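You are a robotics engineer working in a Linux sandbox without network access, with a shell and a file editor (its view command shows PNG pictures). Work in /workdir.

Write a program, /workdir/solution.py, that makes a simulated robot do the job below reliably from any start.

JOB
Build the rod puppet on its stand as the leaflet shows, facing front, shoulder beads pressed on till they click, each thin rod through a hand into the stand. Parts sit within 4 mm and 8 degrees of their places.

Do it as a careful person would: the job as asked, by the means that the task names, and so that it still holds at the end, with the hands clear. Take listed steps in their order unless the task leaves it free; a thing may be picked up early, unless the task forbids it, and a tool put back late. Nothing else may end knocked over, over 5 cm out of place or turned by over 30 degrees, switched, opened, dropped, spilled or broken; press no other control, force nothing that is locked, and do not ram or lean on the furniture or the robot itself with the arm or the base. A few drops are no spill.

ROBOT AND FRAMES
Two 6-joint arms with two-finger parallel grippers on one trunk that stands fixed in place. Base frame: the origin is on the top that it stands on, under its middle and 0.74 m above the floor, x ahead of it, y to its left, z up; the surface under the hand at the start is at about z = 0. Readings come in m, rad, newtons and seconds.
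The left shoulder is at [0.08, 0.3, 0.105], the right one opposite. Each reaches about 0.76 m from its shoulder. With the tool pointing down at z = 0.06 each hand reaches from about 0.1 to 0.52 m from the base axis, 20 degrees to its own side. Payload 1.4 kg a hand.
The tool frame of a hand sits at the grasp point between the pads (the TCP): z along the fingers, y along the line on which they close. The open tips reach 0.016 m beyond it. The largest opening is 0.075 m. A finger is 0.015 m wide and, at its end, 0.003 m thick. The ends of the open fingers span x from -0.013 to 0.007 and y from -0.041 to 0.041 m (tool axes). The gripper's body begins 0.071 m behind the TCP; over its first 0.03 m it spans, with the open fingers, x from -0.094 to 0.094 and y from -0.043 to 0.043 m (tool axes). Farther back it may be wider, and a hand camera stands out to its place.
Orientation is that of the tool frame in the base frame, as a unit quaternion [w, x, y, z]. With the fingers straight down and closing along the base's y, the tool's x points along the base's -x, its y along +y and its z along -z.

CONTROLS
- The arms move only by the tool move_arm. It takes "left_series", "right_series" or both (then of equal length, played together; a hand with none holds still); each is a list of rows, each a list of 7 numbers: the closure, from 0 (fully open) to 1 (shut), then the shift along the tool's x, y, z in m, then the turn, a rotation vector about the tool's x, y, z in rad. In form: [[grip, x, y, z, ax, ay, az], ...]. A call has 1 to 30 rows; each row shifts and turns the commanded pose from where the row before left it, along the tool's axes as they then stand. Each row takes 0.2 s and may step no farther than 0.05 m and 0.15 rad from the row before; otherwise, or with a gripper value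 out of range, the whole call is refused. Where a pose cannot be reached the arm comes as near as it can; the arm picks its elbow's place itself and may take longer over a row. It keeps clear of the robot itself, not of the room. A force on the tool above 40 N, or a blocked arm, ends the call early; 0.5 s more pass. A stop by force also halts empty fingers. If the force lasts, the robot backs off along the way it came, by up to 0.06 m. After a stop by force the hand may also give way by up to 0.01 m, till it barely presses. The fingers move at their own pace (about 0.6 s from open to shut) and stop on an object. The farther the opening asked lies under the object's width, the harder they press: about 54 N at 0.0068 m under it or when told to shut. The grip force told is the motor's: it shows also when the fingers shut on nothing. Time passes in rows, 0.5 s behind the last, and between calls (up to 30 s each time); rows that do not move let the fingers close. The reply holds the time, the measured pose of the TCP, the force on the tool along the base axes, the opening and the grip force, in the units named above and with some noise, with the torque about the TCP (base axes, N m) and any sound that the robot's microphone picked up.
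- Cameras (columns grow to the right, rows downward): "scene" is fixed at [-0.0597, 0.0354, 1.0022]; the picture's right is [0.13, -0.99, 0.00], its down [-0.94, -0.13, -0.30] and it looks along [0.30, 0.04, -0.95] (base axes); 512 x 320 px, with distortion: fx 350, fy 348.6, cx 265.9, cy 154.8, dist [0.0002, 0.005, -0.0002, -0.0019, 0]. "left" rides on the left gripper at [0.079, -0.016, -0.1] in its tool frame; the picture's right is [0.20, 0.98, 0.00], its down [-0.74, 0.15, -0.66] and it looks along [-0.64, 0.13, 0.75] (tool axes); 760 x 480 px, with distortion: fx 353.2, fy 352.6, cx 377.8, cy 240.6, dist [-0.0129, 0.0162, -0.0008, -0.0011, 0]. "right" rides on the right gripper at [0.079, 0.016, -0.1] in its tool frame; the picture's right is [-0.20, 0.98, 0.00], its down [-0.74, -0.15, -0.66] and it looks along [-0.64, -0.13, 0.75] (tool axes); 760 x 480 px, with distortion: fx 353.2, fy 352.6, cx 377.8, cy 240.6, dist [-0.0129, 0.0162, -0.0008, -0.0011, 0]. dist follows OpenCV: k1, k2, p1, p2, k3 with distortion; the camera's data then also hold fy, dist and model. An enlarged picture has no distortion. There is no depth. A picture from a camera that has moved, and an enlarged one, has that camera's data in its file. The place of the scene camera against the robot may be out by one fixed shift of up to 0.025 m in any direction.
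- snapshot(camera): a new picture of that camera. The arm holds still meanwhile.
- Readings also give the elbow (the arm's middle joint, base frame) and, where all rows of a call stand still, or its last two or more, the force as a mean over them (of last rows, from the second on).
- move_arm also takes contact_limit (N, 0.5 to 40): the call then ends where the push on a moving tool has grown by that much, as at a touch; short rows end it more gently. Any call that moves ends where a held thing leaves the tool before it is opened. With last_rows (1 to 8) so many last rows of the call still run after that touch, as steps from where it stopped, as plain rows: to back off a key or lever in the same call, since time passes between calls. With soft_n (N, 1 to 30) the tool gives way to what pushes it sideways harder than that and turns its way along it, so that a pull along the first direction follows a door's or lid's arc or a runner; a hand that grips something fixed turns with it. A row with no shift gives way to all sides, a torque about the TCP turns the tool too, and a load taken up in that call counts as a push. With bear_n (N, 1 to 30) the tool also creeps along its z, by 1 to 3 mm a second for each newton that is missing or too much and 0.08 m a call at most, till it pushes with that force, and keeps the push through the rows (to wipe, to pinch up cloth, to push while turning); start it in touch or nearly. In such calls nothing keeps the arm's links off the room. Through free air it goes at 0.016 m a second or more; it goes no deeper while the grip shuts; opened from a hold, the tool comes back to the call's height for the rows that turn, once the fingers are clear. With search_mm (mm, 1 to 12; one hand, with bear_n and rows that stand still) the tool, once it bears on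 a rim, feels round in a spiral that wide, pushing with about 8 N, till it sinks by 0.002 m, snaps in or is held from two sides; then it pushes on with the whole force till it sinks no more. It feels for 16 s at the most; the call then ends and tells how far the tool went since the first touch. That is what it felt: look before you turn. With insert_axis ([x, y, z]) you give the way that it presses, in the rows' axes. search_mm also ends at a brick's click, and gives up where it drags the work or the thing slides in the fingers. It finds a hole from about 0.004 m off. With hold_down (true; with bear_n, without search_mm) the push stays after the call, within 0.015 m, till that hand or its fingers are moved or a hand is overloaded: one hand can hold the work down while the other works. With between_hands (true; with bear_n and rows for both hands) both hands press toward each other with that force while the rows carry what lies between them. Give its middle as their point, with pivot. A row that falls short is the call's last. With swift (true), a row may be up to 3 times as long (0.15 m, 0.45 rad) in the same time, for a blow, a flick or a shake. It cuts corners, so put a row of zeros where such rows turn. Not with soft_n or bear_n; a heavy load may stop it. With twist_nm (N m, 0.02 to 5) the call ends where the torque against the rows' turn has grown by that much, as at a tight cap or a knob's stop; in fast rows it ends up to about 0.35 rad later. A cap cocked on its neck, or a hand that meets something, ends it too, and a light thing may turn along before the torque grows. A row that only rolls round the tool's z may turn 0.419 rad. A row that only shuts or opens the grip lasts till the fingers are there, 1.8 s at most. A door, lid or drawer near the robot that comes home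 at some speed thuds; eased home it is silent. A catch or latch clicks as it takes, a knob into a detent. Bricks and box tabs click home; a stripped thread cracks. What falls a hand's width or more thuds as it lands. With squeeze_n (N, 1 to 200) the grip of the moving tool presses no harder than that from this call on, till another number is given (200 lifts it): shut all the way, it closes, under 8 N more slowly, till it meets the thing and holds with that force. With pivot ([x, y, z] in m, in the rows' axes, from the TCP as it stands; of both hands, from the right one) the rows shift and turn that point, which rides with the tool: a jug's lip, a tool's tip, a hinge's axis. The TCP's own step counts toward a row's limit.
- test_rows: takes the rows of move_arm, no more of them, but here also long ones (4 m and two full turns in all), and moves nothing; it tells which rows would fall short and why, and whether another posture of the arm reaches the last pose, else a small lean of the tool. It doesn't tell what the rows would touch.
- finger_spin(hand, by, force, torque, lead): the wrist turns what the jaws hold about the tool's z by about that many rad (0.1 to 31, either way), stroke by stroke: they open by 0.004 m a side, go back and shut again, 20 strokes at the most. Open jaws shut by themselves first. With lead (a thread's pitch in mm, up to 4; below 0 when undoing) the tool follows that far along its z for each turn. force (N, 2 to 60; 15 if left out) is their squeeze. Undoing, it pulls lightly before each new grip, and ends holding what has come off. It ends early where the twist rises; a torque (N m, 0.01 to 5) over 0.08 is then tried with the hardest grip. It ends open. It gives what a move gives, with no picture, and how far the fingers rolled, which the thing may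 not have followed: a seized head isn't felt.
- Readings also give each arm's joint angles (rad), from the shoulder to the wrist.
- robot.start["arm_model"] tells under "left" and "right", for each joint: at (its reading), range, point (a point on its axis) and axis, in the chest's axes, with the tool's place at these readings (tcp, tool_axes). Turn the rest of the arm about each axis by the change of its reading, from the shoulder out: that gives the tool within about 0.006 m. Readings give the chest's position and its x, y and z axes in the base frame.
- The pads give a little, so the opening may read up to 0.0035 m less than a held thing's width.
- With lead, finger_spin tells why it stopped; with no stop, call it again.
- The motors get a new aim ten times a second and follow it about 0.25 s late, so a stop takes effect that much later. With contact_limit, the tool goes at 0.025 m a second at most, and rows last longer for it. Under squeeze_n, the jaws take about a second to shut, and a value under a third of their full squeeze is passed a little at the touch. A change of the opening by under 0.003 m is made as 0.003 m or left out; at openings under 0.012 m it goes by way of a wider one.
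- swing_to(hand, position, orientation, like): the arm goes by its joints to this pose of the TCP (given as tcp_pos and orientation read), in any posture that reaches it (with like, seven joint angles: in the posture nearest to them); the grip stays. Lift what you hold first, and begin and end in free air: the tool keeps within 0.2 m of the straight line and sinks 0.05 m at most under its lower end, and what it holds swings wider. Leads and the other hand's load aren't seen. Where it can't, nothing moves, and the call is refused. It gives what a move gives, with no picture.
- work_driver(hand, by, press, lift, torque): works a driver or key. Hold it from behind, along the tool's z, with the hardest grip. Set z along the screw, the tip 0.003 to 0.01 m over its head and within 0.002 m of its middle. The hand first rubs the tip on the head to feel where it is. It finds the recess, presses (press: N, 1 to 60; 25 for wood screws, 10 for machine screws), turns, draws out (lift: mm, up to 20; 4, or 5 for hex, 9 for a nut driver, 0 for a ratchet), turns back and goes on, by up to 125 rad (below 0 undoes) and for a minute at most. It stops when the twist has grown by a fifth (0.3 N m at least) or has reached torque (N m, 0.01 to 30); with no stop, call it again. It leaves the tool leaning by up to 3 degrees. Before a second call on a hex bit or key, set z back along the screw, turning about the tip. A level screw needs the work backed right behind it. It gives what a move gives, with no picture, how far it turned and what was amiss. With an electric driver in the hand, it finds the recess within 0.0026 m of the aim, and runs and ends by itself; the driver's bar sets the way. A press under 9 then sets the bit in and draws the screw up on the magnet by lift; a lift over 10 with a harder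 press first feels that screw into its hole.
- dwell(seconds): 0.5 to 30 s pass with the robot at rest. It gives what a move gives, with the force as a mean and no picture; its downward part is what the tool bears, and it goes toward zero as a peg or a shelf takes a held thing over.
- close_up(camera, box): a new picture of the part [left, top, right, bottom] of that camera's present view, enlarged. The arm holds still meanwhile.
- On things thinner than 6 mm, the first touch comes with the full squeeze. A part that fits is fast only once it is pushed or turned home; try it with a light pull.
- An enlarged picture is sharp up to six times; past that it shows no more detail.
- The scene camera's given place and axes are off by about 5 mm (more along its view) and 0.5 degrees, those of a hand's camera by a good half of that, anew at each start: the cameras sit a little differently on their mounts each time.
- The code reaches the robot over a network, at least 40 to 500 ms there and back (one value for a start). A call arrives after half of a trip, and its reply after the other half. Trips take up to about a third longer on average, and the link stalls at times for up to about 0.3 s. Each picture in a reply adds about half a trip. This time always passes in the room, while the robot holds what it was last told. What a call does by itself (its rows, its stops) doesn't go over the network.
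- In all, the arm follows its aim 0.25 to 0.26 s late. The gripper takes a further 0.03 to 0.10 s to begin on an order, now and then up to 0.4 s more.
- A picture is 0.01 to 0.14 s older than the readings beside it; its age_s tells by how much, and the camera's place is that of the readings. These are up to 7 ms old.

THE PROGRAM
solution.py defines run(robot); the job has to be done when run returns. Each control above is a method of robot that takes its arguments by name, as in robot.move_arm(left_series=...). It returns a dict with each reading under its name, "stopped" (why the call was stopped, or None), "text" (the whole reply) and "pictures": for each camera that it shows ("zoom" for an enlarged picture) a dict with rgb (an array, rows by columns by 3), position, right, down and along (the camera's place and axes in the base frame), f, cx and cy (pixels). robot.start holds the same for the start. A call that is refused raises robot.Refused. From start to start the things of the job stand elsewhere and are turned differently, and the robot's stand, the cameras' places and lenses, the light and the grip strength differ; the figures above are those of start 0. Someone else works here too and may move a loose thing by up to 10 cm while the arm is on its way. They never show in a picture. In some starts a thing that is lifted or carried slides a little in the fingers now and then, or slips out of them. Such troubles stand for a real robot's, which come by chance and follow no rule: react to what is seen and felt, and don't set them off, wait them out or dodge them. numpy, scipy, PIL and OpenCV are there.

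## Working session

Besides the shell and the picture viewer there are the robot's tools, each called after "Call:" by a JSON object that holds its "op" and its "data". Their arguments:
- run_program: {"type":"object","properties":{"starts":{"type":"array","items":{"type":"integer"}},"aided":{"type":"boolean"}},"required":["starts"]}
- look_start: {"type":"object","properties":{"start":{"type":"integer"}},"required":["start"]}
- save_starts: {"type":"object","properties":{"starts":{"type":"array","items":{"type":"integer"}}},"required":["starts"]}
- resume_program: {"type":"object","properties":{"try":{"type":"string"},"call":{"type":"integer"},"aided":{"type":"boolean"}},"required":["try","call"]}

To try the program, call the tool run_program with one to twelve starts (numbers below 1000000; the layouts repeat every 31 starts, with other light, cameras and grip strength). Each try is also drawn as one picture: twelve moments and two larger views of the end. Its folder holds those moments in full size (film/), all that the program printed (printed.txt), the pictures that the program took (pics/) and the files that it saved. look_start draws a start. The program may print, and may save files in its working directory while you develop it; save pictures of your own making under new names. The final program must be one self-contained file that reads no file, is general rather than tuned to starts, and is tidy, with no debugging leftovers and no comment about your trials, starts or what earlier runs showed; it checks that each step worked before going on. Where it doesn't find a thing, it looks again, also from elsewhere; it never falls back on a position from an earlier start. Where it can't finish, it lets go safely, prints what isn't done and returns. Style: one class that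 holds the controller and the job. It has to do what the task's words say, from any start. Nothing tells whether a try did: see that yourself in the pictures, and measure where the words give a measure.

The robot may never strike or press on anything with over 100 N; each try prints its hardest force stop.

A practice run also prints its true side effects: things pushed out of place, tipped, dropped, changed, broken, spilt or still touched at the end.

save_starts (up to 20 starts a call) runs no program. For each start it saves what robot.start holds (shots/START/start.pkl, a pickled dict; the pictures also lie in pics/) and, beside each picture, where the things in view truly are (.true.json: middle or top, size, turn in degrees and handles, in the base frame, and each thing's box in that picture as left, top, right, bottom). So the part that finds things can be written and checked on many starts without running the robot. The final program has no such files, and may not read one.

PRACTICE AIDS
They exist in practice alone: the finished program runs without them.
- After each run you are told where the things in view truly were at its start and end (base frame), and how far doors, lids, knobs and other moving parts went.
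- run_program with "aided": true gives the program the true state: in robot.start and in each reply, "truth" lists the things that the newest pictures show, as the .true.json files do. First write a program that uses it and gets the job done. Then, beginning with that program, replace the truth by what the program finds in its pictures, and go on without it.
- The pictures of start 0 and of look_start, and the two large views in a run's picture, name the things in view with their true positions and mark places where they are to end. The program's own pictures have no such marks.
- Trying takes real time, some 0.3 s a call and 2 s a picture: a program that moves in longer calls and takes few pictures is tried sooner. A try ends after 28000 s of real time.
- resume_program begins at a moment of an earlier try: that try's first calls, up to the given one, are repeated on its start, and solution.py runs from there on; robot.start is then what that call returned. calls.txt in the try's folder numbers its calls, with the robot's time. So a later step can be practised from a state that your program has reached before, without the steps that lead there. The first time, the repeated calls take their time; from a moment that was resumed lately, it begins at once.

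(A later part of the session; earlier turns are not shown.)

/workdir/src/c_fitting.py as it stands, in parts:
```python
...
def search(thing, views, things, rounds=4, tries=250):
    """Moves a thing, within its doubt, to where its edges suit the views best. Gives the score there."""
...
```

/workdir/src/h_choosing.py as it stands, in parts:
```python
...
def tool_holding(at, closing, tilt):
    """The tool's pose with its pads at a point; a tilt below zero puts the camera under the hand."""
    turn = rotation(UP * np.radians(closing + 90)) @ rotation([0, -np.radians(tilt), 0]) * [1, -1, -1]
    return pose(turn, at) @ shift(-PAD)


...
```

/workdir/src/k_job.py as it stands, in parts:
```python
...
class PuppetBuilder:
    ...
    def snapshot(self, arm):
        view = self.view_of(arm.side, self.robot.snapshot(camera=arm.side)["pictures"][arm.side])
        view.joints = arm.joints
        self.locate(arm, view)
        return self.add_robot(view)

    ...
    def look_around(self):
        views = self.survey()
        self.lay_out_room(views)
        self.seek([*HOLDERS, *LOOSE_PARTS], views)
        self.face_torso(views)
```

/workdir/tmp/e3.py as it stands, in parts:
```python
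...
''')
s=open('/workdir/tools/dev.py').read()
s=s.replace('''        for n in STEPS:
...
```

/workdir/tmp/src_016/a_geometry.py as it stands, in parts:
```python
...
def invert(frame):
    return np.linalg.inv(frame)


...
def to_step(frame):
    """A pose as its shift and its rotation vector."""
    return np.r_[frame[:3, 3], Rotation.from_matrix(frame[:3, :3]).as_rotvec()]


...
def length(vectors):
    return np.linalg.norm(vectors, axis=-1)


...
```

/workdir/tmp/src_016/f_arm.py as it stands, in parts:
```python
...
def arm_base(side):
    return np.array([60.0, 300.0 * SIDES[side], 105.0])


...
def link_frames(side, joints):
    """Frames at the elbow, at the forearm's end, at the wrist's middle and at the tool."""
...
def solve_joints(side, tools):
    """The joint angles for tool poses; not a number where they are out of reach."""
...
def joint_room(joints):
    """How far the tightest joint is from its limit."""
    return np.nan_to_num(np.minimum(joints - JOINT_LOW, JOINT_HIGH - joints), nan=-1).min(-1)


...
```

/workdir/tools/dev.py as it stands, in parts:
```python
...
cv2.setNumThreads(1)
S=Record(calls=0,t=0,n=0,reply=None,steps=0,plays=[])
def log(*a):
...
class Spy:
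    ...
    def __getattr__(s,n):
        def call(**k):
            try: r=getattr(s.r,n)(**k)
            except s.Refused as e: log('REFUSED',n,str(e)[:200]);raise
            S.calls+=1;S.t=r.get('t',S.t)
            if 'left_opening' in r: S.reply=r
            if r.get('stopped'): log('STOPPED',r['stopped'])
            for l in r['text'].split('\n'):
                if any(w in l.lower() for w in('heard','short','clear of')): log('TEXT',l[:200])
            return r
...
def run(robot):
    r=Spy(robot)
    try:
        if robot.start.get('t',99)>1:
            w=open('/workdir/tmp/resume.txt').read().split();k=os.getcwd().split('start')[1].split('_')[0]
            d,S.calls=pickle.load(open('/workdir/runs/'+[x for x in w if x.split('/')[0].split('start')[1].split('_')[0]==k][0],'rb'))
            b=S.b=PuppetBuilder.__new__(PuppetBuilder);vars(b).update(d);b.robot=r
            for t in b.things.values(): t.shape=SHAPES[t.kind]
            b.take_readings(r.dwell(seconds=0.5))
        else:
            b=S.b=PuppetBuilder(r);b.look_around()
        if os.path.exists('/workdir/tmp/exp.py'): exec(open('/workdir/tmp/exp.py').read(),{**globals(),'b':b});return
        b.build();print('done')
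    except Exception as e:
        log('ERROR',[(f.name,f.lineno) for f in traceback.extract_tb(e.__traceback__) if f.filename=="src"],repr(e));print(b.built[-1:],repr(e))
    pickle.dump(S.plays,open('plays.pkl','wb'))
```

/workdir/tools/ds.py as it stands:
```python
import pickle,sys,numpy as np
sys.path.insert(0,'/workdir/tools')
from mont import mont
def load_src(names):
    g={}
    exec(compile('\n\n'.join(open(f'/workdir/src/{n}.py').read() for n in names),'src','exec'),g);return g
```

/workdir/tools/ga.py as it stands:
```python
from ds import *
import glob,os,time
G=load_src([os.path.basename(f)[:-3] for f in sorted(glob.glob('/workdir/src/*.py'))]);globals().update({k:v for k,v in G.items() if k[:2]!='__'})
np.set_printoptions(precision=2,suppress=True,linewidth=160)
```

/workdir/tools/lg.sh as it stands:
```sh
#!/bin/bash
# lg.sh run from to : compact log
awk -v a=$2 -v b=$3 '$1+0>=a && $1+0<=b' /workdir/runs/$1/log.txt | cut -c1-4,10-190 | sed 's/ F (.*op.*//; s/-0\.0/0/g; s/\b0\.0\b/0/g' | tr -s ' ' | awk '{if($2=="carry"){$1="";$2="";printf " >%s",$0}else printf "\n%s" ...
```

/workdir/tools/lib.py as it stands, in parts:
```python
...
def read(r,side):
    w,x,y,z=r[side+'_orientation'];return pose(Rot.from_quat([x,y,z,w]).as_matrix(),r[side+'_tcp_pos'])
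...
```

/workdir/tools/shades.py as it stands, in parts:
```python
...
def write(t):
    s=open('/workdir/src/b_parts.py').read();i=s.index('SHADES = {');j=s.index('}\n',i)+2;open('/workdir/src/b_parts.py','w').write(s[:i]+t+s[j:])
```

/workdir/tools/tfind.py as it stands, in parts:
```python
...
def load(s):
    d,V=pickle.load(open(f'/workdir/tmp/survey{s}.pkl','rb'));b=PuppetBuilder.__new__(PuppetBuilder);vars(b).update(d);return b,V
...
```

```bash
cd /workdir && tools/lg.sh 017_start3 556 730 | cut -c1-420
```

```text
 558 fit lr head s73/387 d(0.4 -0.4 0.1) r(-0.5 0 0.1) crown s83/323 d(-0.3 -0.1 -0.3) r(-0.2 0.1 0)
 558 home crown True (-0.7 -0.2 -0.4) yaw -110.2
 558 === STEP f torso cpu 125
 560 fit rs sash s41/398 d(0 0.2 0) r(-0.8 0.4 0) torso s54/247 d(-0.4 -0.3 0.6) r(0.3 0.4 0.3)
 560 home torso True (-0.5 -0.7 0.7) yaw -1.1
 560 === STEP a first thin rod cpu 126
 564 plan first thin rod left tilt -48 w12 cost 5.4 at(432 -137 7) (0.00)
 568 fit l thin rod s64/80 d(-1.7 2.4 0.4) r(0.1 0.1 0)
 572 fit l thin rod s85/88 d(-0.4 0.1 0) r(0 0 0)
 575 picked op 11.0 off (1.1 0 1.1)
 579 fit l thin rod s75/81 d(-0.6 1.2 0) r(0.3 0.1 0)
 586 fit srr red arm s72/309 d(-0.1 -0.1 0.1) r(-0.6 -1.8 -1.6)
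 586 fit srr red arm s73/302 d(-0.9 0.2 1.4) r(-0.6 -1.8 -0.2) thin rod s71/119 d(2.8 -0.6 1.4) r(0.8 -0.6 0)
 586 fit srr red arm s71/303 d(-0.8 0.1 1.4) r(-0.6 -1.8 -0.1) thin rod s71/119 d(2.9 -0.5 1.4) r(0.8 -0.6 0)
 586 measured (-1.7 -6.0 19.5) tilt (-0.6 -0.5) (-1.9 0.6) > 8.0 (1.5 -0.2 9.0)
 592 fit srr red arm s73/490 d(-0.3 0.2 0.1) r(-0.2 -1.9 0.4)
 592 fit srr red arm s73/488 d(-1.0 0.1 1.3) r(-0.3 -1.9 0) thin rod s69/109 d(0.8 2.7 0.9) r(0.8 -0.6 0)
 592 fit srr red arm s73/488 d(-1.0 0.1 1.3) r(-0.2 -1.9 0) thin rod s68/109 d(0.7 2.7 0.9) r(0.8 -0.6 0)
 592 measured (0.8 1.5 9.7) tilt (-2.1 0.7) (-1.9 0.3) > 3.0 (0.3 0.2 4.1) > -2.0 (0.4 0.2 -1.4) > -4.9 (0.1 0.2 -4.3) > 0 (0.4 1.2 -0.2) > 0 (0.4 1.3 -0.8) > 0 (0.8 0.8 -0.4) > 0 (1.1 1.5 0.2) > 0 (-0.1 0.5 -1.3) > 0 (0.6 0.7 -0.2)
 606 fit rsr stand s60/484 d(0.1 -0.1 0.2) r(0.1 -0.2 0) thin rod s78/122 d(2.7 1.6 -2.1) r(0.9 -0.8 0)
 606 measured (1.6 0.8 5.5) tilt (0 -0.2) (-0.2 -0.1) > 3.0 (1.6 1.7 3.5) > 3.0 (1.1 0.8 3.8) > 3.0 (0.9 1.0 2.1) > 3.0 (0.6 0.4 2.4) > -2.0 (2.4 -1.3 0.8) > -2.7 (1.8 -1.6 -0.1) > -3.6 (1.1 -0.8 -1.7) > -5.2 (0.9 -0.9 -4.7) > 0 (1.0 -1.7 0.8) > 0 (1.2 -1.1 4.0)
 616 let go
 623 fit lrr red arm s62/346 d(-0.1 0.2 0) r(-0.5 -0.9 -1.9) thin rod s67/214 d(1.2 -0.5 0.1) r(-1.2 1.1 0)
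 623 home first thin rod True (4.0 2.3 -0.4) yaw -110.2
 623 === STEP a second thin rod cpu 140
 627 plan second thin rod right tilt -42 w12 cost 5.7 at(421 -207 7) (0.00)
 631 fit r thin rod s57/85 d(-1.3 0.3 0.3) r(0.2 0.2 0)
 635 fit r thin rod s74/92 d(0.4 0.2 0.7) r(0.1 0 0)
 637 picked op 11.0 off (0.2 0 -0.3)
 641 fit r thin rod s74/83 d(-1.9 0 0.2) r(0 0.2 0)
 641 fit r thin rod s72/91 d(-4.9 -0.5 0.7) r(-0.1 0.9 0)
 649 fit sll blue arm s59/437 d(0.2 -0.5 -0.1) r(-0.1 -1.0 -1.5)
 649 fit sll blue arm s58/470 d(-0.6 -0.4 0.7) r(-0.1 -0.9 -0.1) thin rod s93/94 d(3.2 3.9 0.7) r(-0.8 -0.3 0)
 649 measured (5.0 4.5 20.9) tilt (-0.6 0.5) (-0.9 0.1) > 8.0 (0.7 -2.0 9.6)
 654 fit lrl blue arm s56/556 d(0.3 -0.1 -0.2) r(-0.3 -0.7 0.1)
 654 fit lrl blue arm s55/586 d(-0.7 0.4 0.4) r(-0.4 -0.7 0) thin rod s78/181 d(0.9 -1.5 -1.5) r(-0.6 0.3 0)
 654 measured (0.6 -1.2 8.5) tilt (-0.4 -0.5) (-0.7 0.4) > 3.0 (1.4 -1.4 -1.0) > 3.0 (1.6 -1.5 3.3) > 3.0 (0.5 -0.5 3.0) > 3.0 (0.3 -0.4 3.0) > -2.0 (0.6 -0.3 -1.9) > -5.4 (0 0.1 -6.5) > 0 (-0.5 -0.2 2.2) > 0 (-0.1 0.3 1.7) > 0 (-0.6 0.2 1.6) > 0 (-0.3 0.5 0) > 0 (-0.7 0 1.0) > 0 (-0.6 0.4 -0.5)
 671 fit lll stand s64/388 d(-0.1 0 0) r(-0.3 0.1 0.2) thin rod s69/156 d(-1.0 -1.6 0.8) r(-0.9 0.5 0)
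 671 fit lll stand s64/388 d(-0.1 0 0) r(-0.3 0.1 0.2) thin rod s69/156 d(-1.0 -1.6 0.8) r(-0.9 0.5 0)
 671 measured (-1.2 0.1 8.3) tilt (-0.4 0.6) (0.1 0.3) > 3.0 (-1.3 1.5 4.1) > 3.0 (-0.7 0.9 4.8) > 3.0 (-0.8 0.7 4.2) > 3.0 (-0.6 0.6 4.3) > -2.0 (-0.9 0.3 2.3) > -2.0 (-1.0 0.5 1.3) > -2.2 (-1.0 0.6 1.2) > 7.0 (0 0.8 6.9)
 683 fit lsl stand s62/434 d(0.1 0 0.1) r(-0.1 0 -0.1) thin rod s63/100 d(-2.5 -1.6 -1.2) r(-0.4 -0.3 0)
 683 fit lsl stand s62/436 d(0.1 0 0.1) r(-0.1 0 -0.1) thin rod s64/99 d(-2.5 -1.6 -1.3) r(-0.5 -0.3 0)
 683 measured (-1.0 1.4 6.8) tilt (-1.9 -0.7) (-0.1 0.1) > 3.0 (-1.8 1.7 3.1) > 3.0 (-1.4 1.1 3.0) > 3.0 (-1.2 1.4 3.6) > 3.0 (-0.7 0.7 2.6) > -2.0 (-0.3 -0.4 -0.8) > -4.3 (0.6 0.3 -1.5) > -5.0 (0.4 0.4 -2.2) > 7.0 (1.2 0.9 8.4)
 696 fit lsrl stand s61/515 d(0 0 0.1) r(-0.1 0 0) thin rod s74/169 d(1.3 -1.4 0.3) r(0 0 0)
 696 fit lsrl stand s58/511 d(-0.1 0 0.1) r(0 -0.1 0) thin rod s76/174 d(1.7 -2.2 -1.5) r(0 -0.1 0)
 696 measured (2.1 0.5 9.0) tilt (-0.2 -0.2) (0 0.1) > 3.0 (0.8 -1.0 3.2) > 3.0 (0.6 -0.1 3.4) > -2.0 (-0.1 -0.4 -0.8) > -4.3 (-0.1 -0.7 -1.0) > -4.5 (1.4 0.2 -1.1) > 7.0 (0.8 0.1 7.5)
 707 fit lsrl stand s59/496 d(0 0.1 0.2) r(0 -0.2 -0.1) thin rod s80/165 d(1.2 -0.5 -2.2) r(-0.1 0 0)
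 707 measured (2.3 -1.0 6.0) tilt (-0.2 -0.2) (-0.2 0) > 3.0 (0.8 -0.6 4.5) > 3.0 (0.3 -0.7 3.8) > 3.0 (0.9 -0.7 4.3) > 3.0 (0.3 -0.4 3.3) > -2.0 (0.1 -1.0 0.1) > -3.4 (0.9 0.7 -2.4) > -5.9 (1.1 0.2 -2.8) > -6.3 (1.7 -0.9 -4.4) > 0 (0.6 -0.7 0.8) > 0 (0 -0.7 1.4)
 717 let go
 722 fit rl blue arm s73/369 d(-0.3 0.2 0.1) r(-0.7 -0.7 -1.5) thin rod s83/176 d(0.3 0.1 -0.2) r(-0.5 -0.3 0)
 722 home second thin rod True (-0.2 1.2 0) yaw -40.5
```

```bash
cd /workdir && for s in 0 1 5; do n=$(grep "STEP f torso" runs/017_start$s/log.txt | tail -1 | awk '{print $1}'); tools/lg.sh 017_start$s $n 2000 | grep -E "home|measured" | cut -c1-330; echo; done; cat shots/3/pics/*scene*.true.json | head -c 1500
```

```text
 567 home crown True (-0.7 -0.2 -0.5) yaw -120.3
 569 home torso True (0.3 0.5 -0.5) yaw -1.1
 594 measured (2.2 -1.2 17.6) tilt (-1.1 0.3) (-1.1 0.1) > 8.0 (1.3 -0.3 9.5)
 598 measured (0.8 0.9 10.3) tilt (-1.1 -0.2) (-1.4 0.6) > 3.0 (-0.3 -4.4 1.3) > 3.0 (-0.7 -2.1 1.9) > 3.0 (0.7 1.1 4.4) > 3.0 (0 -1.0 1.3) > -2.2 (0.1 -0.2 -2.0) > -5.5 (0.7 0.3 -3.2) > -6.7 (-0.1 0.5 -7.3) > 0 (0.2 -0.5 2.6) > 0 (0.5 -0.8 -0.4) > 0 (0.5 0.1 1.7) > 0 (0.6 0.7 0.1) > 0 (0 0 -0.2) > 0 (-0.1 0.1 0.1)
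 615 measured (-1.2 0.5 7.6) tilt (-0.3 -0.2) (0 -0.2) > 3.0 (-1.1 0.6 4.1) > 3.0 (-1.4 0.8 3.7) > 3.0 (0.8 1.5 4.6) > 3.0 (-0.5 -1.2 1.2) > -2.3 (-0.5 0.9 1.6) > -2.0 (1.3 -1.0 -0.4) > -3.9 (0.5 -1.0 -3.5) > -7.0 (0.6 -0.5 -5.3) > 0 (0.8 -0.6 1.0) > 0 (0.9 -0.7 3.7)
 633 home first thin rod True (0.4 0.4 0.9) yaw -60.6
 657 measured (3.1 2.8 18.8) tilt (-0.5 0.5) (-1.2 -0.4) > 8.0 (1.0 -0.6 9.5)
 663 measured (0.1 -0.5 8.3) tilt (-1.4 -1.0) (-1.3 -0.4) > 3.0 (0.5 -0.3 4.1) > -2.0 (0.2 0 -0.4) > -3.9 (0.3 -0.1 -2.9) > -6.4 (0.8 -0.2 -7.4) > 0 (-1.2 -0.4 0.5) > 0 (0.1 -0.4 -1.2) > 0 (1.1 -0.8 0.2) > 0 (-0.3 -0.1 -0.3) > 0 (-0.1 -0.4 0) > 0 (0.4 -0.1 1.5)
 678 measured (-0.4 -0.6 7.6) tilt (-0.1 -0.1) (-0.1 -0.1) > 3.0 (0.2 -0.6 2.3) > -2.0 (0.5 0.1 -0.3) > -3.8 (1.1 0.1 -3.2) > -6.7 (0.3 0.4 -4.9) > 0 (0.8 0.3 1.2) > 0 (1.2 -0.1 2.7)
 689 home second thin rod True (1.1 0.5 -0.2) yaw -40.8

 606 home crown True (-1.0 0.1 -0.2) yaw -60.0
 610 home torso True (-0.1 -0.5 0.1) yaw -1.5
 634 measured (3.4 4.7 19.6) tilt (-0.7 0.7) (-2.0 0.4) > 8.0 (0 -0.7 6.7)
 639 measured (-0.4 0.1 7.4) tilt (-2.0 -0.2) (-1.8 0.2) > 3.0 (-0.1 -0.2 2.3) > -2.0 (-0.9 -1.0 -1.9) > -5.4 (-1.2 -0.9 -5.4) > 0 (-1.2 -0.8 -0.7) > 0 (-0.6 -0.6 1.3) > 0 (-0.8 -0.6 -0.1) > 0 (-0.2 -0.3 0.6) > 0 (-0.4 -0.3 -0.5) > 0 (-0.4 0.4 0)
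 652 measured (0.6 -0.9 5.2) tilt (-0.4 0.6) (-0.2 0.1) > 3.0 (0.5 -0.6 2.5) > 3.0 (-0.1 0.6 2.8) > -2.0 (0.5 -1.1 -1.3) > -4.8 (-0.1 0.4 -3.7) > -7.2 (-0.2 -0.4 -7.1) > 0 (1.0 -0.1 3.2) > 0 (1.5 0.1 3.4)
 664 home first thin rod True (2.2 -2.3 -1.0) yaw -80.7
 688 measured (8.2 11.7 23.5) tilt (-1.9 -0.8) (-1.6 -0.1) > 8.0 (-1.4 0 7.8)
 692 measured (-2.7 1.3 7.8) tilt (-1.0 -0.1) (-1.8 0) > 3.0 (0.1 -0.6 2.6) > -2.0 (0.6 0.9 -2.5) > -6.0 (-0.5 0 -5.8) > 0 (0.2 0.5 -0.4) > 0 (0.3 -0.8 -1.0) > 0 (0.1 -0.9 -0.5) > 0 (-0.1 -1.0 -0.7) > 0 (0.1 -1.0 -0.7) > 0 (-0.1 -1.2 1.0)
 705 measured (1.8 -3.8 8.2) tilt (0.9 1.0) (-0.1 0.3) > 3.0 (1.4 -2.2 2.9) > 3.0 (1.2 -0.8 2.9) > 3.0 (0 0.1 2.5) > -2.0 (0 0.3 -1.2) > -4.7 (0.1 -0.8 -4.7) > 0 (0.3 -0.4 0.5) > 0 (0.3 0.5 3.4)
 717 home second thin rod True (2.7 0.4 -1.5) yaw -49.6

 628 home crown True (-0.4 0.2 -0.4) yaw -179.9
 630 home torso True (0.6 -0.5 0.2) yaw 1.3
 655 measured (5.1 -1.0 18.2) tilt (-0.8 0.6) (-1.7 -0.9) > 8.0 (1.0 -0.5 8.2)
 660 measured (0.5 -1.7 6.9) tilt (-1.0 -0.7) (-1.6 -1.0) > 3.0 (0.4 -0.4 3.0) > -2.0 (0.6 1.2 -1.1) > -4.6 (0.2 -0.7 -5.3) > 0 (-0.2 0.4 0.2) > 0 (1.1 -0.6 -0.6) > 0 (-0.9 0.1 0.9) > 0 (0.2 1.3 0) > 0 (-0.4 0.2 -1.4) > 0 (0.2 0.4 0.9)
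 673 measured (-0.8 0.2 7.6) tilt (0.5 0.4) (-0.1 0) > 3.0 (0.1 1.3 3.7) > 3.0 (0.2 0.9 3.3) > 3.0 (0.3 0.3 3.5) > -2.0 (-0.4 0 -0.8) > -4.3 (1.3 -0.7 -2.7) > -6.2 (0.3 0.3 -4.1) > 0 (0.7 0.6 -0.4) > 0 (1.0 0.8 2.6)
 686 home first thin rod True (1.3 0.3 0.1) yaw -110.6
 710 measured (2.6 0.8 20.5) tilt (-0.7 -0.4) (-1.3 -0.9) > 8.0 (0.7 0 9.7)
 715 measured (0.2 -1.5 11.6) tilt (-1.2 -1.2) (-1.3 -1.2) > 3.0 (1.1 -0.4 3.0) > 3.0 (1.1 -0.3 3.1) > 3.0 (1.0 -0.2 3.1) > 3.0 (1.0 -0.1 3.1) > -2.0 (1.0 0.2 -0.7) > -4.2 (0.5 -0.1 -3.3) > -6.8 (0.8 -0.1 -5.7) > 0 (-0.4 1.0 0.2) > 0 (-1.5 0.2 0) > 0 (0.2 0.1 -0.2) > 0 (-0.4 1.0 -1.9) > 0 (0.5 0.3 0) > 0 (-1.1 0.1 0.8)
 732 measured (-4.4 1.9 10.1) tilt (0.8 0.6) (0.1 0.1) > 3.0 (-0.2 2.1 4.3) > 3.0 (-0.5 2.2 3.2) > 3.0 (-0.6 2.1 3.2) > 3.0 (-0.4 1.7 3.2) > -2.0 (-1.0 1.6 -0.6) > -4.1 (-1.2 1.5 -2.9) > -6.4 (-1.2 1.8 -5.3) > 0 (3.2 5.1 7.6) > 0 (3.2 5.0 10.0) > 0 (2.6 4.6 3.6) > 0 (4.9 7.2 10.3) > 0 (3.6 6.7 2.3) > 0 (6.9 8.9 9.9) > 0 (5.1 8.1
 773 home second thin rod True (8.2 1.4 -2.1) yaw -79.7

{"time_s": 0.0, "things": [{"name": "thick main rod", "centre": [0.427, -0.06, 0.101], "size": [0.012, 0.012, 0.19], "yaw": -99.0, "tilt": 0, "foot_top_z": [0.006, 0.196], "box": [348, 120, 363, 142]}, {"name": "batik puppet skirt", "centre": [0.442, 0.297, 0.039], "size": [0.056, 0.056, 0.078], "yaw": 144.0, "tilt": 0, "foot_top_z": [0.0, 0.078], "box": [241, 99, 255, 116]}, {"name": "red sash ring", "centre": [0.259, 0.256, 0.007], "size": [0.04, 0.04, 0.014], "yaw": 62.0, "tilt": 0, "foot_top_z": [0.0, 0.014], "box": [237, 154, 249, 166]}, {"name": "green puppet torso", "centre": [0.466, 0.526, 0.027], "size": [0.074, 0.031, 0.053], "yaw": -64.0, "tilt": 0, "foot_top_z": [0.0, 0.053], "box": [177, 74, 198, 88]}, {"name": "blue collar",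 "centre": [0.236, 0.172, 0.006], "size": [0.036, 0.036, 0.012], "yaw": 169.0, "tilt": 0, "foot_top_z": [0.0, 0.012], "box": [259, 169, 270, 180]}, {"name": "white-faced puppet head", "centre": [0.35, 0.237, 0.036], "size": [0.043, 0.063, 0.072], "yaw": 156.0, "tilt": 0, "foot_top_z": [0.0, 0.072], "box": [249, 125, 264, 141]}, {"name": "gold puppet crown", "centre": [0.277, 0.494, 0.021], "size": [0.038, 0.038, 0.042], "yaw": -99.0, "tilt": 0, "foot_top_z": [0.0, 0.042], "box": [172, 128, 183, 140]}, {"name": "red-cuffed puppet arm", "centre": [0.248, -0.023, 0.054], "size": [0.03, 0.06, 0.06], "yaw": -89.0, "tilt": 3, "foot_top_z": [0.023, 0.086], "box": [320, 175, 333, 197]}, {"name": "thin hand rod", "centre": [0.415, -0.137, 0.07], "size
```

```bash
cd /workdir && cp -r src tmp/src_017 && python - <<'E'
s=open('tools/dev.py').read()
s=s.replace("            b=S.b=PuppetBuilder(r);b.look_around()\n","            b=S.b=PuppetBuilder(r)\n            if not os.path.exists('/workdir/tmp/exp.py'): b.look_around()\n")
s=s.replace("            if 'left_opening' in r: S.reply=r\n","            if 'left_opening' in r: S.reply=r\n            if r.get('truth'): S.truths.append((S.calls,n,r['truth']))\n")
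s=s.replace("plays=[])","plays=[],truths=[])")
s=s.replace("    pickle.dump(S.plays,open('plays.pkl','wb'))","    pickle.dump(S.plays,open('plays.pkl','wb'));pickle.dump(S.truths,open('truths.pkl','wb'))")
open('tools/dev.py','w').write(s)
E
cat > tmp/exp.py <<'E'
rng=np.random.default_rng(int(os.getcwd().split('start')[1].split('_')[0]))
out=[]
t0=time.time()
while len(out)<300 and time.time()-t0<420:
    arm=b.arms[len(out)%2]
    az=rng.uniform(-1.7,1.7);z=rng.choice([12,12,12,40,70,130]);tilt=rng.uniform(-60,36);closing=rng.uniform(0,360)
    base=arm_base(arm.side)
    T=np.array([tool_holding([base[0]+r*np.cos(az),base[1]+r*np.sin(az),z],closing,tilt) for r in np.linspace(300,69,22)])
    q=solve_joints(arm.side,T)
    ok=joint_room(q)>0.03
    if not ok[:8].all(): continue
    n=len(ok) if ok.all() else np.argmin(ok)
    path=np.r_[np.linspace(arm.joints,q[0],9)[:-1],q[:n]]
    tools=link_frames(arm.side,path)[3]
    cl=float(rng.choice([0.0,0.6]))
    rows=[[cl,*(to_step(invert(a)@c)/[1000,1000,1000,1,1,1]).tolist()] for a,c in zip(tools,tools[1:])]
    try: r=b.robot.r.test_rows(**{arm.side+'_series':rows})
    except b.robot.Refused as e: r={'text':'REFUSED '+str(e)}
    out.append(dict(side=arm.side,path=path[1:],cl=cl,reply={k:v for k,v in r.items() if k!='pictures'},par=(az,z,tilt,closing)))
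pickle.dump(out,open('tests.pkl','wb'))
print(len(out),time.time()-t0)
print(b.robot.start['truth'] if 0 else '')
pickle.dump(b.robot.snapshot(camera='scene').get('truth'),open('tr.pkl','wb'))
E
cat solution.py
```

```text
import sys;sys.path.insert(0,'/workdir/tools')
from dev import run
```

Call:
{"op": "run_program", "data": {"starts": [0,1], "aided": true}}

```text
start 0: the program ran to its end; ended at 20 s after 301 calls; force stops 0; side effects: none; picture: runs/018_start0/film.png
truly, at the start (base frame, m): thick main rod middle [0.392, -0.166, 0.101], turned -99.0 degrees; batik puppet skirt middle [0.185, 0.06, 0.039], turned -83.0 degrees; red sash ring middle [0.247, 0.126, 0.007], turned 142.0 degrees; green puppet torso middle [0.341, 0.271, 0.027], turned -53.0 degrees; blue collar middle [0.241, 0.307, 0.006], turned -45.0 degrees; white-faced puppet head middle [0.334, 0.16, 0.036], turned 126.0 degrees; gold puppet crown middle [0.393, 0.372, 0.021], turned 37.0 degrees; red-cuffed puppet arm middle [0.117, -0.109, 0.054], turned -64.0 degrees; thin hand rod middle [0.379, -0.243, 0.07], turned -99.0 degrees; blue-cuffed puppet arm middle [0.157, -0.192, 0.054], turned -64.0 degrees; thin hand rod middle [0.368, -0.312, 0.07], turned -99.0 degrees; red shoulder bead middle [0.26, -0.335, 0.008], turned -99.0 degrees; red shoulder bead middle [0.298, -0.358, 0.008], turned 131.0 degrees; rod holder middle [0.375, -0.239, 0.013], turned -99.0 degrees; red paint tin middle [0.604, -0.388, 0.025], turned -99.0 degrees; white paint tin middle [0.568, -0.449, 0.025], turned -59.0 degrees
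truly, at the end (base frame, m): thick main rod middle [0.392, -0.166, 0.101], turned -99.0 degrees; batik puppet skirt middle [0.185, 0.06, 0.039], turned -83.0 degrees; red sash ring middle [0.247, 0.126, 0.007], turned 142.0 degrees; green puppet torso middle [0.341, 0.271, 0.027], turned -53.0 degrees; blue collar middle [0.241, 0.307, 0.006], turned -45.0 degrees; white-faced puppet head middle [0.334, 0.16, 0.036], turned 126.0 degrees; gold puppet crown middle [0.393, 0.372, 0.021], turned 37.0 degrees; red-cuffed puppet arm middle [0.117, -0.109, 0.054], turned -64.0 degrees; thin hand rod middle [0.379, -0.243, 0.07], turned -99.0 degrees; blue-cuffed puppet arm middle [0.157, -0.192, 0.054], turned -64.0 degrees; thin hand rod middle [0.368, -0.312, 0.07], turned -99.0 degrees; red shoulder bead middle [0.26, -0.335, 0.008], turned -99.0 degrees; red shoulder bead middle [0.298, -0.358, 0.008], turned 131.0 degrees; rod holder middle [0.375, -0.239, 0.013], turned -99.0 degrees; red paint tin middle [0.604, -0.388, 0.025], turned -99.0 degrees; white paint tin middle [0.568, -0.449, 0.025], turned -59.0 degrees
300 115.46990394592285

start 1: the program ran to its end; ended at 136 s after 301 calls; force stops 0; side effects: none; picture: runs/018_start1/film.png
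truly, at the start (base frame, m): thick main rod middle [0.383, -0.416, 0.101], turned -91.0 degrees; batik puppet skirt middle [0.485, -0.005, 0.039], turned 92.0 degrees; red sash ring middle [0.212, -0.173, 0.007], turned -98.0 degrees; green puppet torso middle [0.335, 0.24, 0.027], turned 10.0 degrees; blue collar middle [0.332, -0.042, 0.006], turned -80.0 degrees; white-faced puppet head middle [0.51, 0.157, 0.036], turned -52.0 degrees; gold puppet crown middle [0.419, -0.053, 0.021], turned -26.0 degrees; red-cuffed puppet arm middle [0.203, -0.394, 0.054], turned -137.0 degrees; thin hand rod middle [0.391, -0.489, 0.07], turned -90.0 degrees; blue-cuffed puppet arm middle [0.136, -0.457, 0.054], turned -137.0 degrees; thin hand rod middle [0.391, -0.559, 0.07], turned -90.0 degrees; red shoulder bead middle [0.226, -0.464, 0.008], turned -73.0 degrees; red shoulder bead middle [0.173, -0.576, 0.008], turned -114.0 degrees; arm holder middle [0.176, -0.432, 0.042], turned -137.0 degrees; rod holder middle [0.386, -0.487, 0.013], turned -90.0 degrees; folded yellow t-shirt middle [0.374, 0.649, 0.031], turned -98.0 degrees
truly, at the end (base frame, m): thick main rod middle [0.383, -0.416, 0.101], turned -91.0 degrees; batik puppet skirt middle [0.485, -0.005, 0.039], turned 92.0 degrees; red sash ring middle [0.212, -0.173, 0.007], turned -98.0 degrees; green puppet torso middle [0.335, 0.24, 0.027], turned 10.0 degrees; blue collar middle [0.332, -0.042, 0.006], turned -80.0 degrees; white-faced puppet head middle [0.51, 0.157, 0.036], turned -52.0 degrees; gold puppet crown middle [0.419, -0.053, 0.021], turned -26.0 degrees; red-cuffed puppet arm middle [0.203, -0.394, 0.054], turned -137.0 degrees; thin hand rod middle [0.391, -0.489, 0.07], turned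 -90.0 degrees; blue-cuffed puppet arm middle [0.136, -0.457, 0.054], turned -137.0 degrees; thin hand rod middle [0.391, -0.559, 0.07], turned -90.0 degrees; red shoulder bead middle [0.226, -0.464, 0.008], turned -73.0 degrees; red shoulder bead middle [0.173, -0.576, 0.008], turned -114.0 degrees; arm holder middle [0.176, -0.432, 0.042], turned -137.0 degrees; rod holder middle [0.386, -0.487, 0.013], turned -90.0 degrees; folded yellow t-shirt middle [0.374, 0.649, 0.031], turned -98.0 degrees
300 197.17433953285217
```

```bash
cd /workdir && mv tmp/exp.py tmp/exp_selfcol.py && python - <<'E'
import pickle,collections,re
O=pickle.load(open('runs/018_start0/tests.pkl','rb'))+pickle.load(open('runs/018_start1/tests.pkl','rb'))
for o in O[:5]: print(o['side'],len(o['path']),{k:(v[:700] if isinstance(v,str) else v) for k,v in o['reply'].items()})
print(pickle.load(open('runs/018_start0/tr.pkl','rb'))[:1] if isinstance(pickle.load(open('runs/018_start0/tr.pkl','rb')),list) else str(pickle.load(open('runs/018_start0/tr.pkl','rb')))[:500])
E
```

```text
left 29 {'stopped': None, 'text': "left hand would fall short: row 22, 23, 24, 25, 26, 27, 28, 29 (row 22: the arm would meet the robot's body; short by 0.004 m and 0.0 rad; no clear posture reaches the last pose from here)", 'left hand would fall short': "row 22, 23, 24, 25, 26, 27, 28, 29 (row 22: the arm would meet the robot's body; short by 0.004 m and 0.0 rad; no clear posture reaches the last pose from here)", 'truth': [{'name': 'thick main rod', 'centre': [0.392, -0.166, 0.101], 'size': [0.012, 0.012, 0.19], 'yaw': -99.0, 'tilt': 0, 'foot_top_z': [0.006, 0.196]}, {'name': 'batik puppet skirt', 'centre': [0.185, 0.06, 0.039], 'size': [0.056, 0.056, 0.078], 'yaw': -83.0, 'tilt': 0, 'foot_top_z': [0.0, 0.078]}, {'name':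 'red sash ring', 'centre': [0.247, 0.126, 0.007], 'size': [0.04, 0.04, 0.014], 'yaw': 142.0, 'tilt': 0, 'foot_top_z': [0.0, 0.014]}, {'name': 'green puppet torso', 'centre': [0.341, 0.271, 0.027], 'size': [0.074, 0.031, 0.053], 'yaw': -53.0, 'tilt': 0, 'foot_top_z': [0.0, 0.053]}, {'name': 'blue collar', 'centre': [0.241, 0.307, 0.006], 'size': [0.036, 0.036, 0.012], 'yaw': -45.0, 'tilt': 0, 'foot_top_z': [0.0, 0.012]}, {'name': 'white-faced puppet head', 'centre': [0.334, 0.16, 0.036], 'size': [0.043, 0.063, 0.072], 'yaw': 126.0, 'tilt': 0, 'foot_top_z': [0.0, 0.072]}, {'name': 'gold puppet crown', 'centre': [0.393, 0.372, 0.021], 'size': [0.038, 0.038, 0.042], 'yaw': 37.0, 'tilt': 0, 'foot_top_z': [0.0, 0.042]}, {'name': 'red-cuffed puppet arm', 'centre': [0.117, -0.109, 0.054], 'size': [0.03, 0.06, 0.06], 'yaw': -64.0, 'tilt': 3, 'foot_top_z': [0.023, 0.086]}, {'name': 'thin hand rod', 'centre': [0.379, -0.243, 0.07], 'size': [0.012, 0.012, 0.128], 'yaw': -99.0, 'tilt': 3, 'foot_top_z': [0.006, 0.134]}, {'name': 'blue-cuffed puppet arm', 'centre': [0.157, -0.192, 0.054], 'size': [0.03, 0.06, 0.06], 'yaw': -64.0, 'tilt': 3, 'foot_top_z': [0.023, 0.086]}, {'name': 'thin hand rod', 'centre': [0.368, -0.312, 0.07], 'size': [0.012, 0.012, 0.128], 'yaw': -99.0, 'tilt': 3, 'foot_top_z': [0.006, 0.134]}, {'name': 'red shoulder bead', 'centre': [0.26, -0.335, 0.008], 'size': [0.014, 0.014, 0.015], 'yaw': -99.0, 'tilt': 0, 'foot_top_z': [0.0, 0.015]}, {'name': 'red shoulder bead', 'centre': [0.298, -0.358, 0.008], 'size': [0.014, 0.014, 0.015], 'yaw': 131.0, 'tilt': 0, 'foot_top_z': [0.0, 0.015]}, {'name': 'rod holder', 'centre': [0.375, -0.239, 0.013], 'size': [0.22, 0.07, 0.026], 'yaw': -99.0, 'tilt': 0, 'foot_top_z': [0.0, 0.026]}, {'name': 'red paint tin', 'centre': [0.604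, -0.388, 0.025], 'size': [0.054, 0.054, 0.05], 'yaw': -99.0, 'tilt': 0, 'foot_top_z': [0.0, 0.05]}, {'name': 'white paint tin', 'centre': [0.568, -0.449, 0.025], 'size': [0.054, 0.054, 0.05], 'yaw': -59.0, 'tilt': 0, 'foot_top_z': [0.0, 0.05]}]}
right 29 {'stopped': None, 'text': "right hand would fall short: row 23, 24, 25, 26, 27, 28, 29 (row 23: the arm would meet the robot's body; short by 0.011 m and 0.0 rad; no clear posture reaches the last pose from here)", 'right hand would fall short': "row 23, 24, 25, 26, 27, 28, 29 (row 23: the arm would meet the robot's body; short by 0.011 m and 0.0 rad; no clear posture reaches the last pose from here)", 'truth': [{'name': 'thick main rod', 'centre': [0.392, -0.166, 0.101], 'size': [0.012, 0.012, 0.19], 'yaw': -99.0, 'tilt': 0, 'foot_top_z': [0.006, 0.196]}, {'name': 'batik puppet skirt', 'centre': [0.185, 0.06, 0.039], 'size': [0.056, 0.056, 0.078], 'yaw': -83.0, 'tilt': 0, 'foot_top_z': [0.0, 0.078]}, {'name': 'red sash ring', 'centre': [0.247, 0.126, 0.007], 'size': [0.04, 0.04, 0.014], 'yaw': 142.0, 'tilt': 0, 'foot_top_z': [0.0, 0.014]}, {'name': 'green puppet torso', 'centre': [0.341, 0.271, 0.027], 'size': [0.074, 0.031, 0.053], 'yaw': -53.0, 'tilt': 0, 'foot_top_z': [0.0, 0.053]}, {'name': 'blue collar', 'centre': [0.241, 0.307, 0.006], 'size': [0.036, 0.036, 0.012], 'yaw': -45.0, 'tilt': 0, 'foot_top_z': [0.0, 0.012]}, {'name': 'white-faced puppet head', 'centre': [0.334, 0.16, 0.036], 'size': [0.043, 0.063, 0.072], 'yaw': 126.0, 'tilt': 0, 'foot_top_z': [0.0, 0.072]}, {'name': 'gold puppet crown', 'centre': [0.393, 0.372, 0.021], 'size': [0.038, 0.038, 0.042], 'yaw': 37.0, 'tilt': 0, 'foot_top_z': [0.0, 0.042]}, {'name': 'red-cuffed puppet arm', 'centre': [0.117, -0.109, 0.054], 'size': [0.03, 0.06, 0.06], 'yaw':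 -64.0, 'tilt': 3, 'foot_top_z': [0.023, 0.086]}, {'name': 'thin hand rod', 'centre': [0.379, -0.243, 0.07], 'size': [0.012, 0.012, 0.128], 'yaw': -99.0, 'tilt': 3, 'foot_top_z': [0.006, 0.134]}, {'name': 'blue-cuffed puppet arm', 'centre': [0.157, -0.192, 0.054], 'size': [0.03, 0.06, 0.06], 'yaw': -64.0, 'tilt': 3, 'foot_top_z': [0.023, 0.086]}, {'name': 'thin hand rod', 'centre': [0.368, -0.312, 0.07], 'size': [0.012, 0.012, 0.128], 'yaw': -99.0, 'tilt': 3, 'foot_top_z': [0.006, 0.134]}, {'name': 'red shoulder bead', 'centre': [0.26, -0.335, 0.008], 'size': [0.014, 0.014, 0.015], 'yaw': -99.0, 'tilt': 0, 'foot_top_z': [0.0, 0.015]}, {'name': 'red shoulder bead', 'centre': [0.298, -0.358, 0.008], 'size': [0.014, 0.014, 0.015], 'yaw': 131.0, 'tilt': 0, 'foot_top_z': [0.0, 0.015]}, {'name': 'rod holder', 'centre': [0.375, -0.239, 0.013], 'size': [0.22, 0.07, 0.026], 'yaw': -99.0, 'tilt': 0, 'foot_top_z': [0.0, 0.026]}, {'name': 'red paint tin', 'centre': [0.604, -0.388, 0.025], 'size': [0.054, 0.054, 0.05], 'yaw': -99.0, 'tilt': 0, 'foot_top_z': [0.0, 0.05]}, {'name': 'white paint tin', 'centre': [0.568, -0.449, 0.025], 'size': [0.054, 0.054, 0.05], 'yaw': -59.0, 'tilt': 0, 'foot_top_z': [0.0, 0.05]}]}
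left 29 {'stopped': None, 'text': "left hand would fall short: row 24, 25, 26, 27, 28, 29 (row 24: the arm would meet the robot's body; short by 0.005 m and 0.0 rad; no clear posture reaches the last pose from here; it does with the tool turned by [-0.209, -0.489, 0.0] rad about the base axes)", 'left hand would fall short': "row 24, 25, 26, 27, 28, 29 (row 24: the arm would meet the robot's body; short by 0.005 m and 0.0 rad; no clear posture reaches the last pose from here; it does with the tool turned by [-0.209, -0.489, 0.0] rad about the base axes)", 'truth': [{'name': 'thick main rod', 'centre': [0.392, -0.166, 0.101], 'size': [0.012, 0.012, 0.19], 'yaw': -99.0, 'tilt': 0, 'foot_top_z': [0.006, 0.196]}, {'name': 'batik puppet skirt', 'centre': [0.185, 0.06, 0.039], 'size': [0.056, 0.056, 0.078], 'yaw': -83.0, 'tilt': 0, 'foot_top_z': [0.0, 0.078]}, {'name': 'red sash ring', 'centre': [0.247, 0.126, 0.007], 'size': [0.04, 0.04, 0.014], 'yaw': 142.0, 'tilt': 0, 'foot_top_z': [0.0, 0.014]}, {'name': 'green puppet torso', 'centre': [0.341, 0.271, 0.027], 'size': [0.074, 0.031, 0.053], 'yaw': -53.0, 'tilt': 0, 'foot_top_z': [0.0, 0.053]}, {'name': 'blue collar', 'centre': [0.241, 0.307, 0.006], 'size': [0.036, 0.036, 0.012], 'yaw': -45.0, 'tilt': 0, 'foot_top_z': [0.0, 0.012]}, {'name': 'white-faced puppet head', 'centre': [0.334, 0.16, 0.036], 'size': [0.043, 0.063, 0.072], 'yaw': 126.0, 'tilt': 0, 'foot_top_z': [0.0, 0.072]}, {'name': 'gold puppet crown', 'centre': [0.393, 0.372, 0.021], 'size': [0.038, 0.038, 0.042], 'yaw': 37.0, 'tilt': 0, 'foot_top_z': [0.0, 0.042]}, {'name': 'red-cuffed puppet arm', 'centre': [0.117, -0.109, 0.054], 'size': [0.03, 0.06, 0.06], 'yaw': -64.0, 'tilt': 3, 'foot_top_z': [0.023, 0.086]}, {'name': 'thin hand rod', 'centre': [0.379, -0.243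, 0.07], 'size': [0.012, 0.012, 0.128], 'yaw': -99.0, 'tilt': 3, 'foot_top_z': [0.006, 0.134]}, {'name': 'blue-cuffed puppet arm', 'centre': [0.157, -0.192, 0.054], 'size': [0.03, 0.06, 0.06], 'yaw': -64.0, 'tilt': 3, 'foot_top_z': [0.023, 0.086]}, {'name': 'thin hand rod', 'centre': [0.368, -0.312, 0.07], 'size': [0.012, 0.012, 0.128], 'yaw': -99.0, 'tilt': 3, 'foot_top_z': [0.006, 0.134]}, {'name': 'red shoulder bead', 'centre': [0.26, -0.335, 0.008], 'size': [0.014, 0.014, 0.015], 'yaw': -99.0, 'tilt': 0, 'foot_top_z': [0.0, 0.015]}, {'name': 'red shoulder bead', 'centre': [0.298, -0.358, 0.008], 'size': [0.014, 0.014, 0.015], 'yaw': 131.0, 'tilt': 0, 'foot_top_z': [0.0, 0.015]}, {'name': 'rod holder', 'centre': [0.375, -0.239, 0.013], 'size': [0.22, 0.07, 0.026], 'yaw': -99.0, 'tilt': 0, 'foot_top_z': [0.0, 0.026]}, {'name': 'red paint tin', 'centre': [0.604, -0.388, 0.025], 'size': [0.054, 0.054, 0.05], 'yaw': -99.0, 'tilt': 0, 'foot_top_z': [0.0, 0.05]}, {'name': 'white paint tin', 'centre': [0.568, -0.449, 0.025], 'size': [0.054, 0.054, 0.05], 'yaw': -59.0, 'tilt': 0, 'foot_top_z': [0.0, 0.05]}]}
right 29 {'stopped': None, 'text': "right hand would fall short: row 24, 25, 26, 27, 28, 29 (row 24: the arm would meet the robot's body; short by 0.011 m and 0.0 rad; no clear posture reaches the last pose from here)", 'right hand would fall short': "row 24, 25, 26, 27, 28, 29 (row 24: the arm would meet the robot's body; short by 0.011 m and 0.0 rad; no clear posture reaches the last pose from here)", 'truth': [{'name': 'thick main rod', 'centre': [0.392, -0.166, 0.101], 'size': [0.012, 0.012, 0.19], 'yaw': -99.0, 'tilt': 0, 'foot_top_z': [0.006, 0.196]}, {'name': 'batik puppet skirt', 'centre': [0.185, 0.06, 0.039], 'size': [0.056, 0.056, 0.078], 'yaw': -83.0, 'tilt':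 0, 'foot_top_z': [0.0, 0.078]}, {'name': 'red sash ring', 'centre': [0.247, 0.126, 0.007], 'size': [0.04, 0.04, 0.014], 'yaw': 142.0, 'tilt': 0, 'foot_top_z': [0.0, 0.014]}, {'name': 'green puppet torso', 'centre': [0.341, 0.271, 0.027], 'size': [0.074, 0.031, 0.053], 'yaw': -53.0, 'tilt': 0, 'foot_top_z': [0.0, 0.053]}, {'name': 'blue collar', 'centre': [0.241, 0.307, 0.006], 'size': [0.036, 0.036, 0.012], 'yaw': -45.0, 'tilt': 0, 'foot_top_z': [0.0, 0.012]}, {'name': 'white-faced puppet head', 'centre': [0.334, 0.16, 0.036], 'size': [0.043, 0.063, 0.072], 'yaw': 126.0, 'tilt': 0, 'foot_top_z': [0.0, 0.072]}, {'name': 'gold puppet crown', 'centre': [0.393, 0.372, 0.021], 'size': [0.038, 0.038, 0.042], 'yaw': 37.0, 'tilt': 0, 'foot_top_z': [0.0, 0.042]}, {'name': 'red-cuffed puppet arm', 'centre': [0.117, -0.109, 0.054], 'size': [0.03, 0.06, 0.06], 'yaw': -64.0, 'tilt': 3, 'foot_top_z': [0.023, 0.086]}, {'name': 'thin hand rod', 'centre': [0.379, -0.243, 0.07], 'size': [0.012, 0.012, 0.128], 'yaw': -99.0, 'tilt': 3, 'foot_top_z': [0.006, 0.134]}, {'name': 'blue-cuffed puppet arm', 'centre': [0.157, -0.192, 0.054], 'size': [0.03, 0.06, 0.06], 'yaw': -64.0, 'tilt': 3, 'foot_top_z': [0.023, 0.086]}, {'name': 'thin hand rod', 'centre': [0.368, -0.312, 0.07], 'size': [0.012, 0.012, 0.128], 'yaw': -99.0, 'tilt': 3, 'foot_top_z': [0.006, 0.134]}, {'name': 'red shoulder bead', 'centre': [0.26, -0.335, 0.008], 'size': [0.014, 0.014, 0.015], 'yaw': -99.0, 'tilt': 0, 'foot_top_z': [0.0, 0.015]}, {'name': 'red shoulder bead', 'centre': [0.298, -0.358, 0.008], 'size': [0.014, 0.014, 0.015], 'yaw': 131.0, 'tilt': 0, 'foot_top_z': [0.0, 0.015]}, {'name': 'rod holder', 'centre': [0.375, -0.239, 0.013], 'size': [0.22, 0.07, 0.026], 'yaw': -99.0, 'tilt': 0, 'foot_top_z': [0.0, 0.026]}, {'name':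 'red paint tin', 'centre': [0.604, -0.388, 0.025], 'size': [0.054, 0.054, 0.05], 'yaw': -99.0, 'tilt': 0, 'foot_top_z': [0.0, 0.05]}, {'name': 'white paint tin', 'centre': [0.568, -0.449, 0.025], 'size': [0.054, 0.054, 0.05], 'yaw': -59.0, 'tilt': 0, 'foot_top_z': [0.0, 0.05]}]}
left 26 {'stopped': None, 'text': "left hand would fall short: row 24, 25, 26 (row 24: the arm would meet the robot's body; short by 0.004 m and 0.0 rad; no clear posture reaches the last pose from here)", 'left hand would fall short': "row 24, 25, 26 (row 24: the arm would meet the robot's body; short by 0.004 m and 0.0 rad; no clear posture reaches the last pose from here)", 'truth': [{'name': 'thick main rod', 'centre': [0.392, -0.166, 0.101], 'size': [0.012, 0.012, 0.19], 'yaw': -99.0, 'tilt': 0, 'foot_top_z': [0.006, 0.196]}, {'name': 'batik puppet skirt', 'centre': [0.185, 0.06, 0.039], 'size': [0.056, 0.056, 0.078], 'yaw': -83.0, 'tilt': 0, 'foot_top_z': [0.0, 0.078]}, {'name': 'red sash ring', 'centre': [0.247, 0.126, 0.007], 'size': [0.04, 0.04, 0.014], 'yaw': 142.0, 'tilt': 0, 'foot_top_z': [0.0, 0.014]}, {'name': 'green puppet torso', 'centre': [0.341, 0.271, 0.027], 'size': [0.074, 0.031, 0.053], 'yaw': -53.0, 'tilt': 0, 'foot_top_z': [0.0, 0.053]}, {'name': 'blue collar', 'centre': [0.241, 0.307, 0.006], 'size': [0.036, 0.036, 0.012], 'yaw': -45.0, 'tilt': 0, 'foot_top_z': [0.0, 0.012]}, {'name': 'white-faced puppet head', 'centre': [0.334, 0.16, 0.036], 'size': [0.043, 0.063, 0.072], 'yaw': 126.0, 'tilt': 0, 'foot_top_z': [0.0, 0.072]}, {'name': 'gold puppet crown', 'centre': [0.393, 0.372, 0.021], 'size': [0.038, 0.038, 0.042], 'yaw': 37.0, 'tilt': 0, 'foot_top_z': [0.0, 0.042]}, {'name': 'red-cuffed puppet arm', 'centre': [0.117, -0.109, 0.054], 'size': [0.03, 0.06, 0.06], 'yaw':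 -64.0, 'tilt': 3, 'foot_top_z': [0.023, 0.086]}, {'name': 'thin hand rod', 'centre': [0.379, -0.243, 0.07], 'size': [0.012, 0.012, 0.128], 'yaw': -99.0, 'tilt': 3, 'foot_top_z': [0.006, 0.134]}, {'name': 'blue-cuffed puppet arm', 'centre': [0.157, -0.192, 0.054], 'size': [0.03, 0.06, 0.06], 'yaw': -64.0, 'tilt': 3, 'foot_top_z': [0.023, 0.086]}, {'name': 'thin hand rod', 'centre': [0.368, -0.312, 0.07], 'size': [0.012, 0.012, 0.128], 'yaw': -99.0, 'tilt': 3, 'foot_top_z': [0.006, 0.134]}, {'name': 'red shoulder bead', 'centre': [0.26, -0.335, 0.008], 'size': [0.014, 0.014, 0.015], 'yaw': -99.0, 'tilt': 0, 'foot_top_z': [0.0, 0.015]}, {'name': 'red shoulder bead', 'centre': [0.298, -0.358, 0.008], 'size': [0.014, 0.014, 0.015], 'yaw': 131.0, 'tilt': 0, 'foot_top_z': [0.0, 0.015]}, {'name': 'rod holder', 'centre': [0.375, -0.239, 0.013], 'size': [0.22, 0.07, 0.026], 'yaw': -99.0, 'tilt': 0, 'foot_top_z': [0.0, 0.026]}, {'name': 'red paint tin', 'centre': [0.604, -0.388, 0.025], 'size': [0.054, 0.054, 0.05], 'yaw': -99.0, 'tilt': 0, 'foot_top_z': [0.0, 0.05]}, {'name': 'white paint tin', 'centre': [0.568, -0.449, 0.025], 'size': [0.054, 0.054, 0.05], 'yaw': -59.0, 'tilt': 0, 'foot_top_z': [0.0, 0.05]}]}
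[{'name': 'thick main rod', 'centre': [0.392, -0.166, 0.101], 'size': [0.012, 0.012, 0.19], 'yaw': -99.0, 'tilt': 0, 'foot_top_z': [0.006, 0.196]}]
```

```bash
cd /workdir && cat > tmp/sc.py <<'E'
import sys;sys.path.insert(0,'/workdir/tools')
from ga import *
import re,collections
O=pickle.load(open('runs/018_start0/tests.pkl','rb'))+pickle.load(open('runs/018_start1/tests.pkl','rb'))
B=[];free=[];C=collections.Counter()
for o in O:
    t=o['reply']['text'];m=re.search(r'\(row (\d+): ([^;]*); short by ([\d.]+) m',t)
    C[(m and m.group(2)[:40]) or t[:40]]+=1
    if not m: free+=[(o['side'],q) for q in o['path'][7:]];continue
    k=int(m.group(1))-1
    if k<=7 or 'body' not in m.group(2): C['early']+=1;continue
    f=min(float(m.group(3))*1000/11,1)
    B.append(Record(side=o['side'],q=o['path'][k]*(1-f)+o['path'][k-1]*f,cl=o['cl'],par=o['par']))
    free+=[(o['side'],q) for q in o['path'][7:k]]
if __name__=='__main__':
  print(C,len(B))
  import matplotlib;matplotlib.use('Agg');import matplotlib.pyplot as P
E
cat >> tmp/sc.py <<'E'
E
sed -i '/matplotlib/d' tmp/sc.py; cat >> tmp/sc.py <<'E'
  im=np.full((700,1400,3),255,np.uint8)
  for b in B:
    T=link_frames(b.side,b.q)[3];p=T[:3,3]-arm_base(b.side)*[1,1,0]
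    c={12:(255,0,0),40:(0,160,0),70:(0,0,255),130:(0,0,0)}[int(b.par[1])]
    cv2.circle(im,(int(50+p[0]*1.6),int(350-p[1]*1.6)),3,c,-1)
    cv2.circle(im,(int(1000+b.par[2]*7),int(700-length(p[:2])*2.5)),3,c,-1)
  for r in (50,100,150,200): cv2.circle(im,(50,350),int(r*1.6),(150,150,150));cv2.line(im,(560,int(700-r*2.5)),(1300,int(700-r*2.5)),(150,150,150))
  cv2.imwrite('tmp/m.png',im[...,::-1])
E
python tmp/sc.py
```

```text
Counter({"the arm would meet the robot's body": 499, 'every row is in reach': 101, 'early': 51}) 448
```

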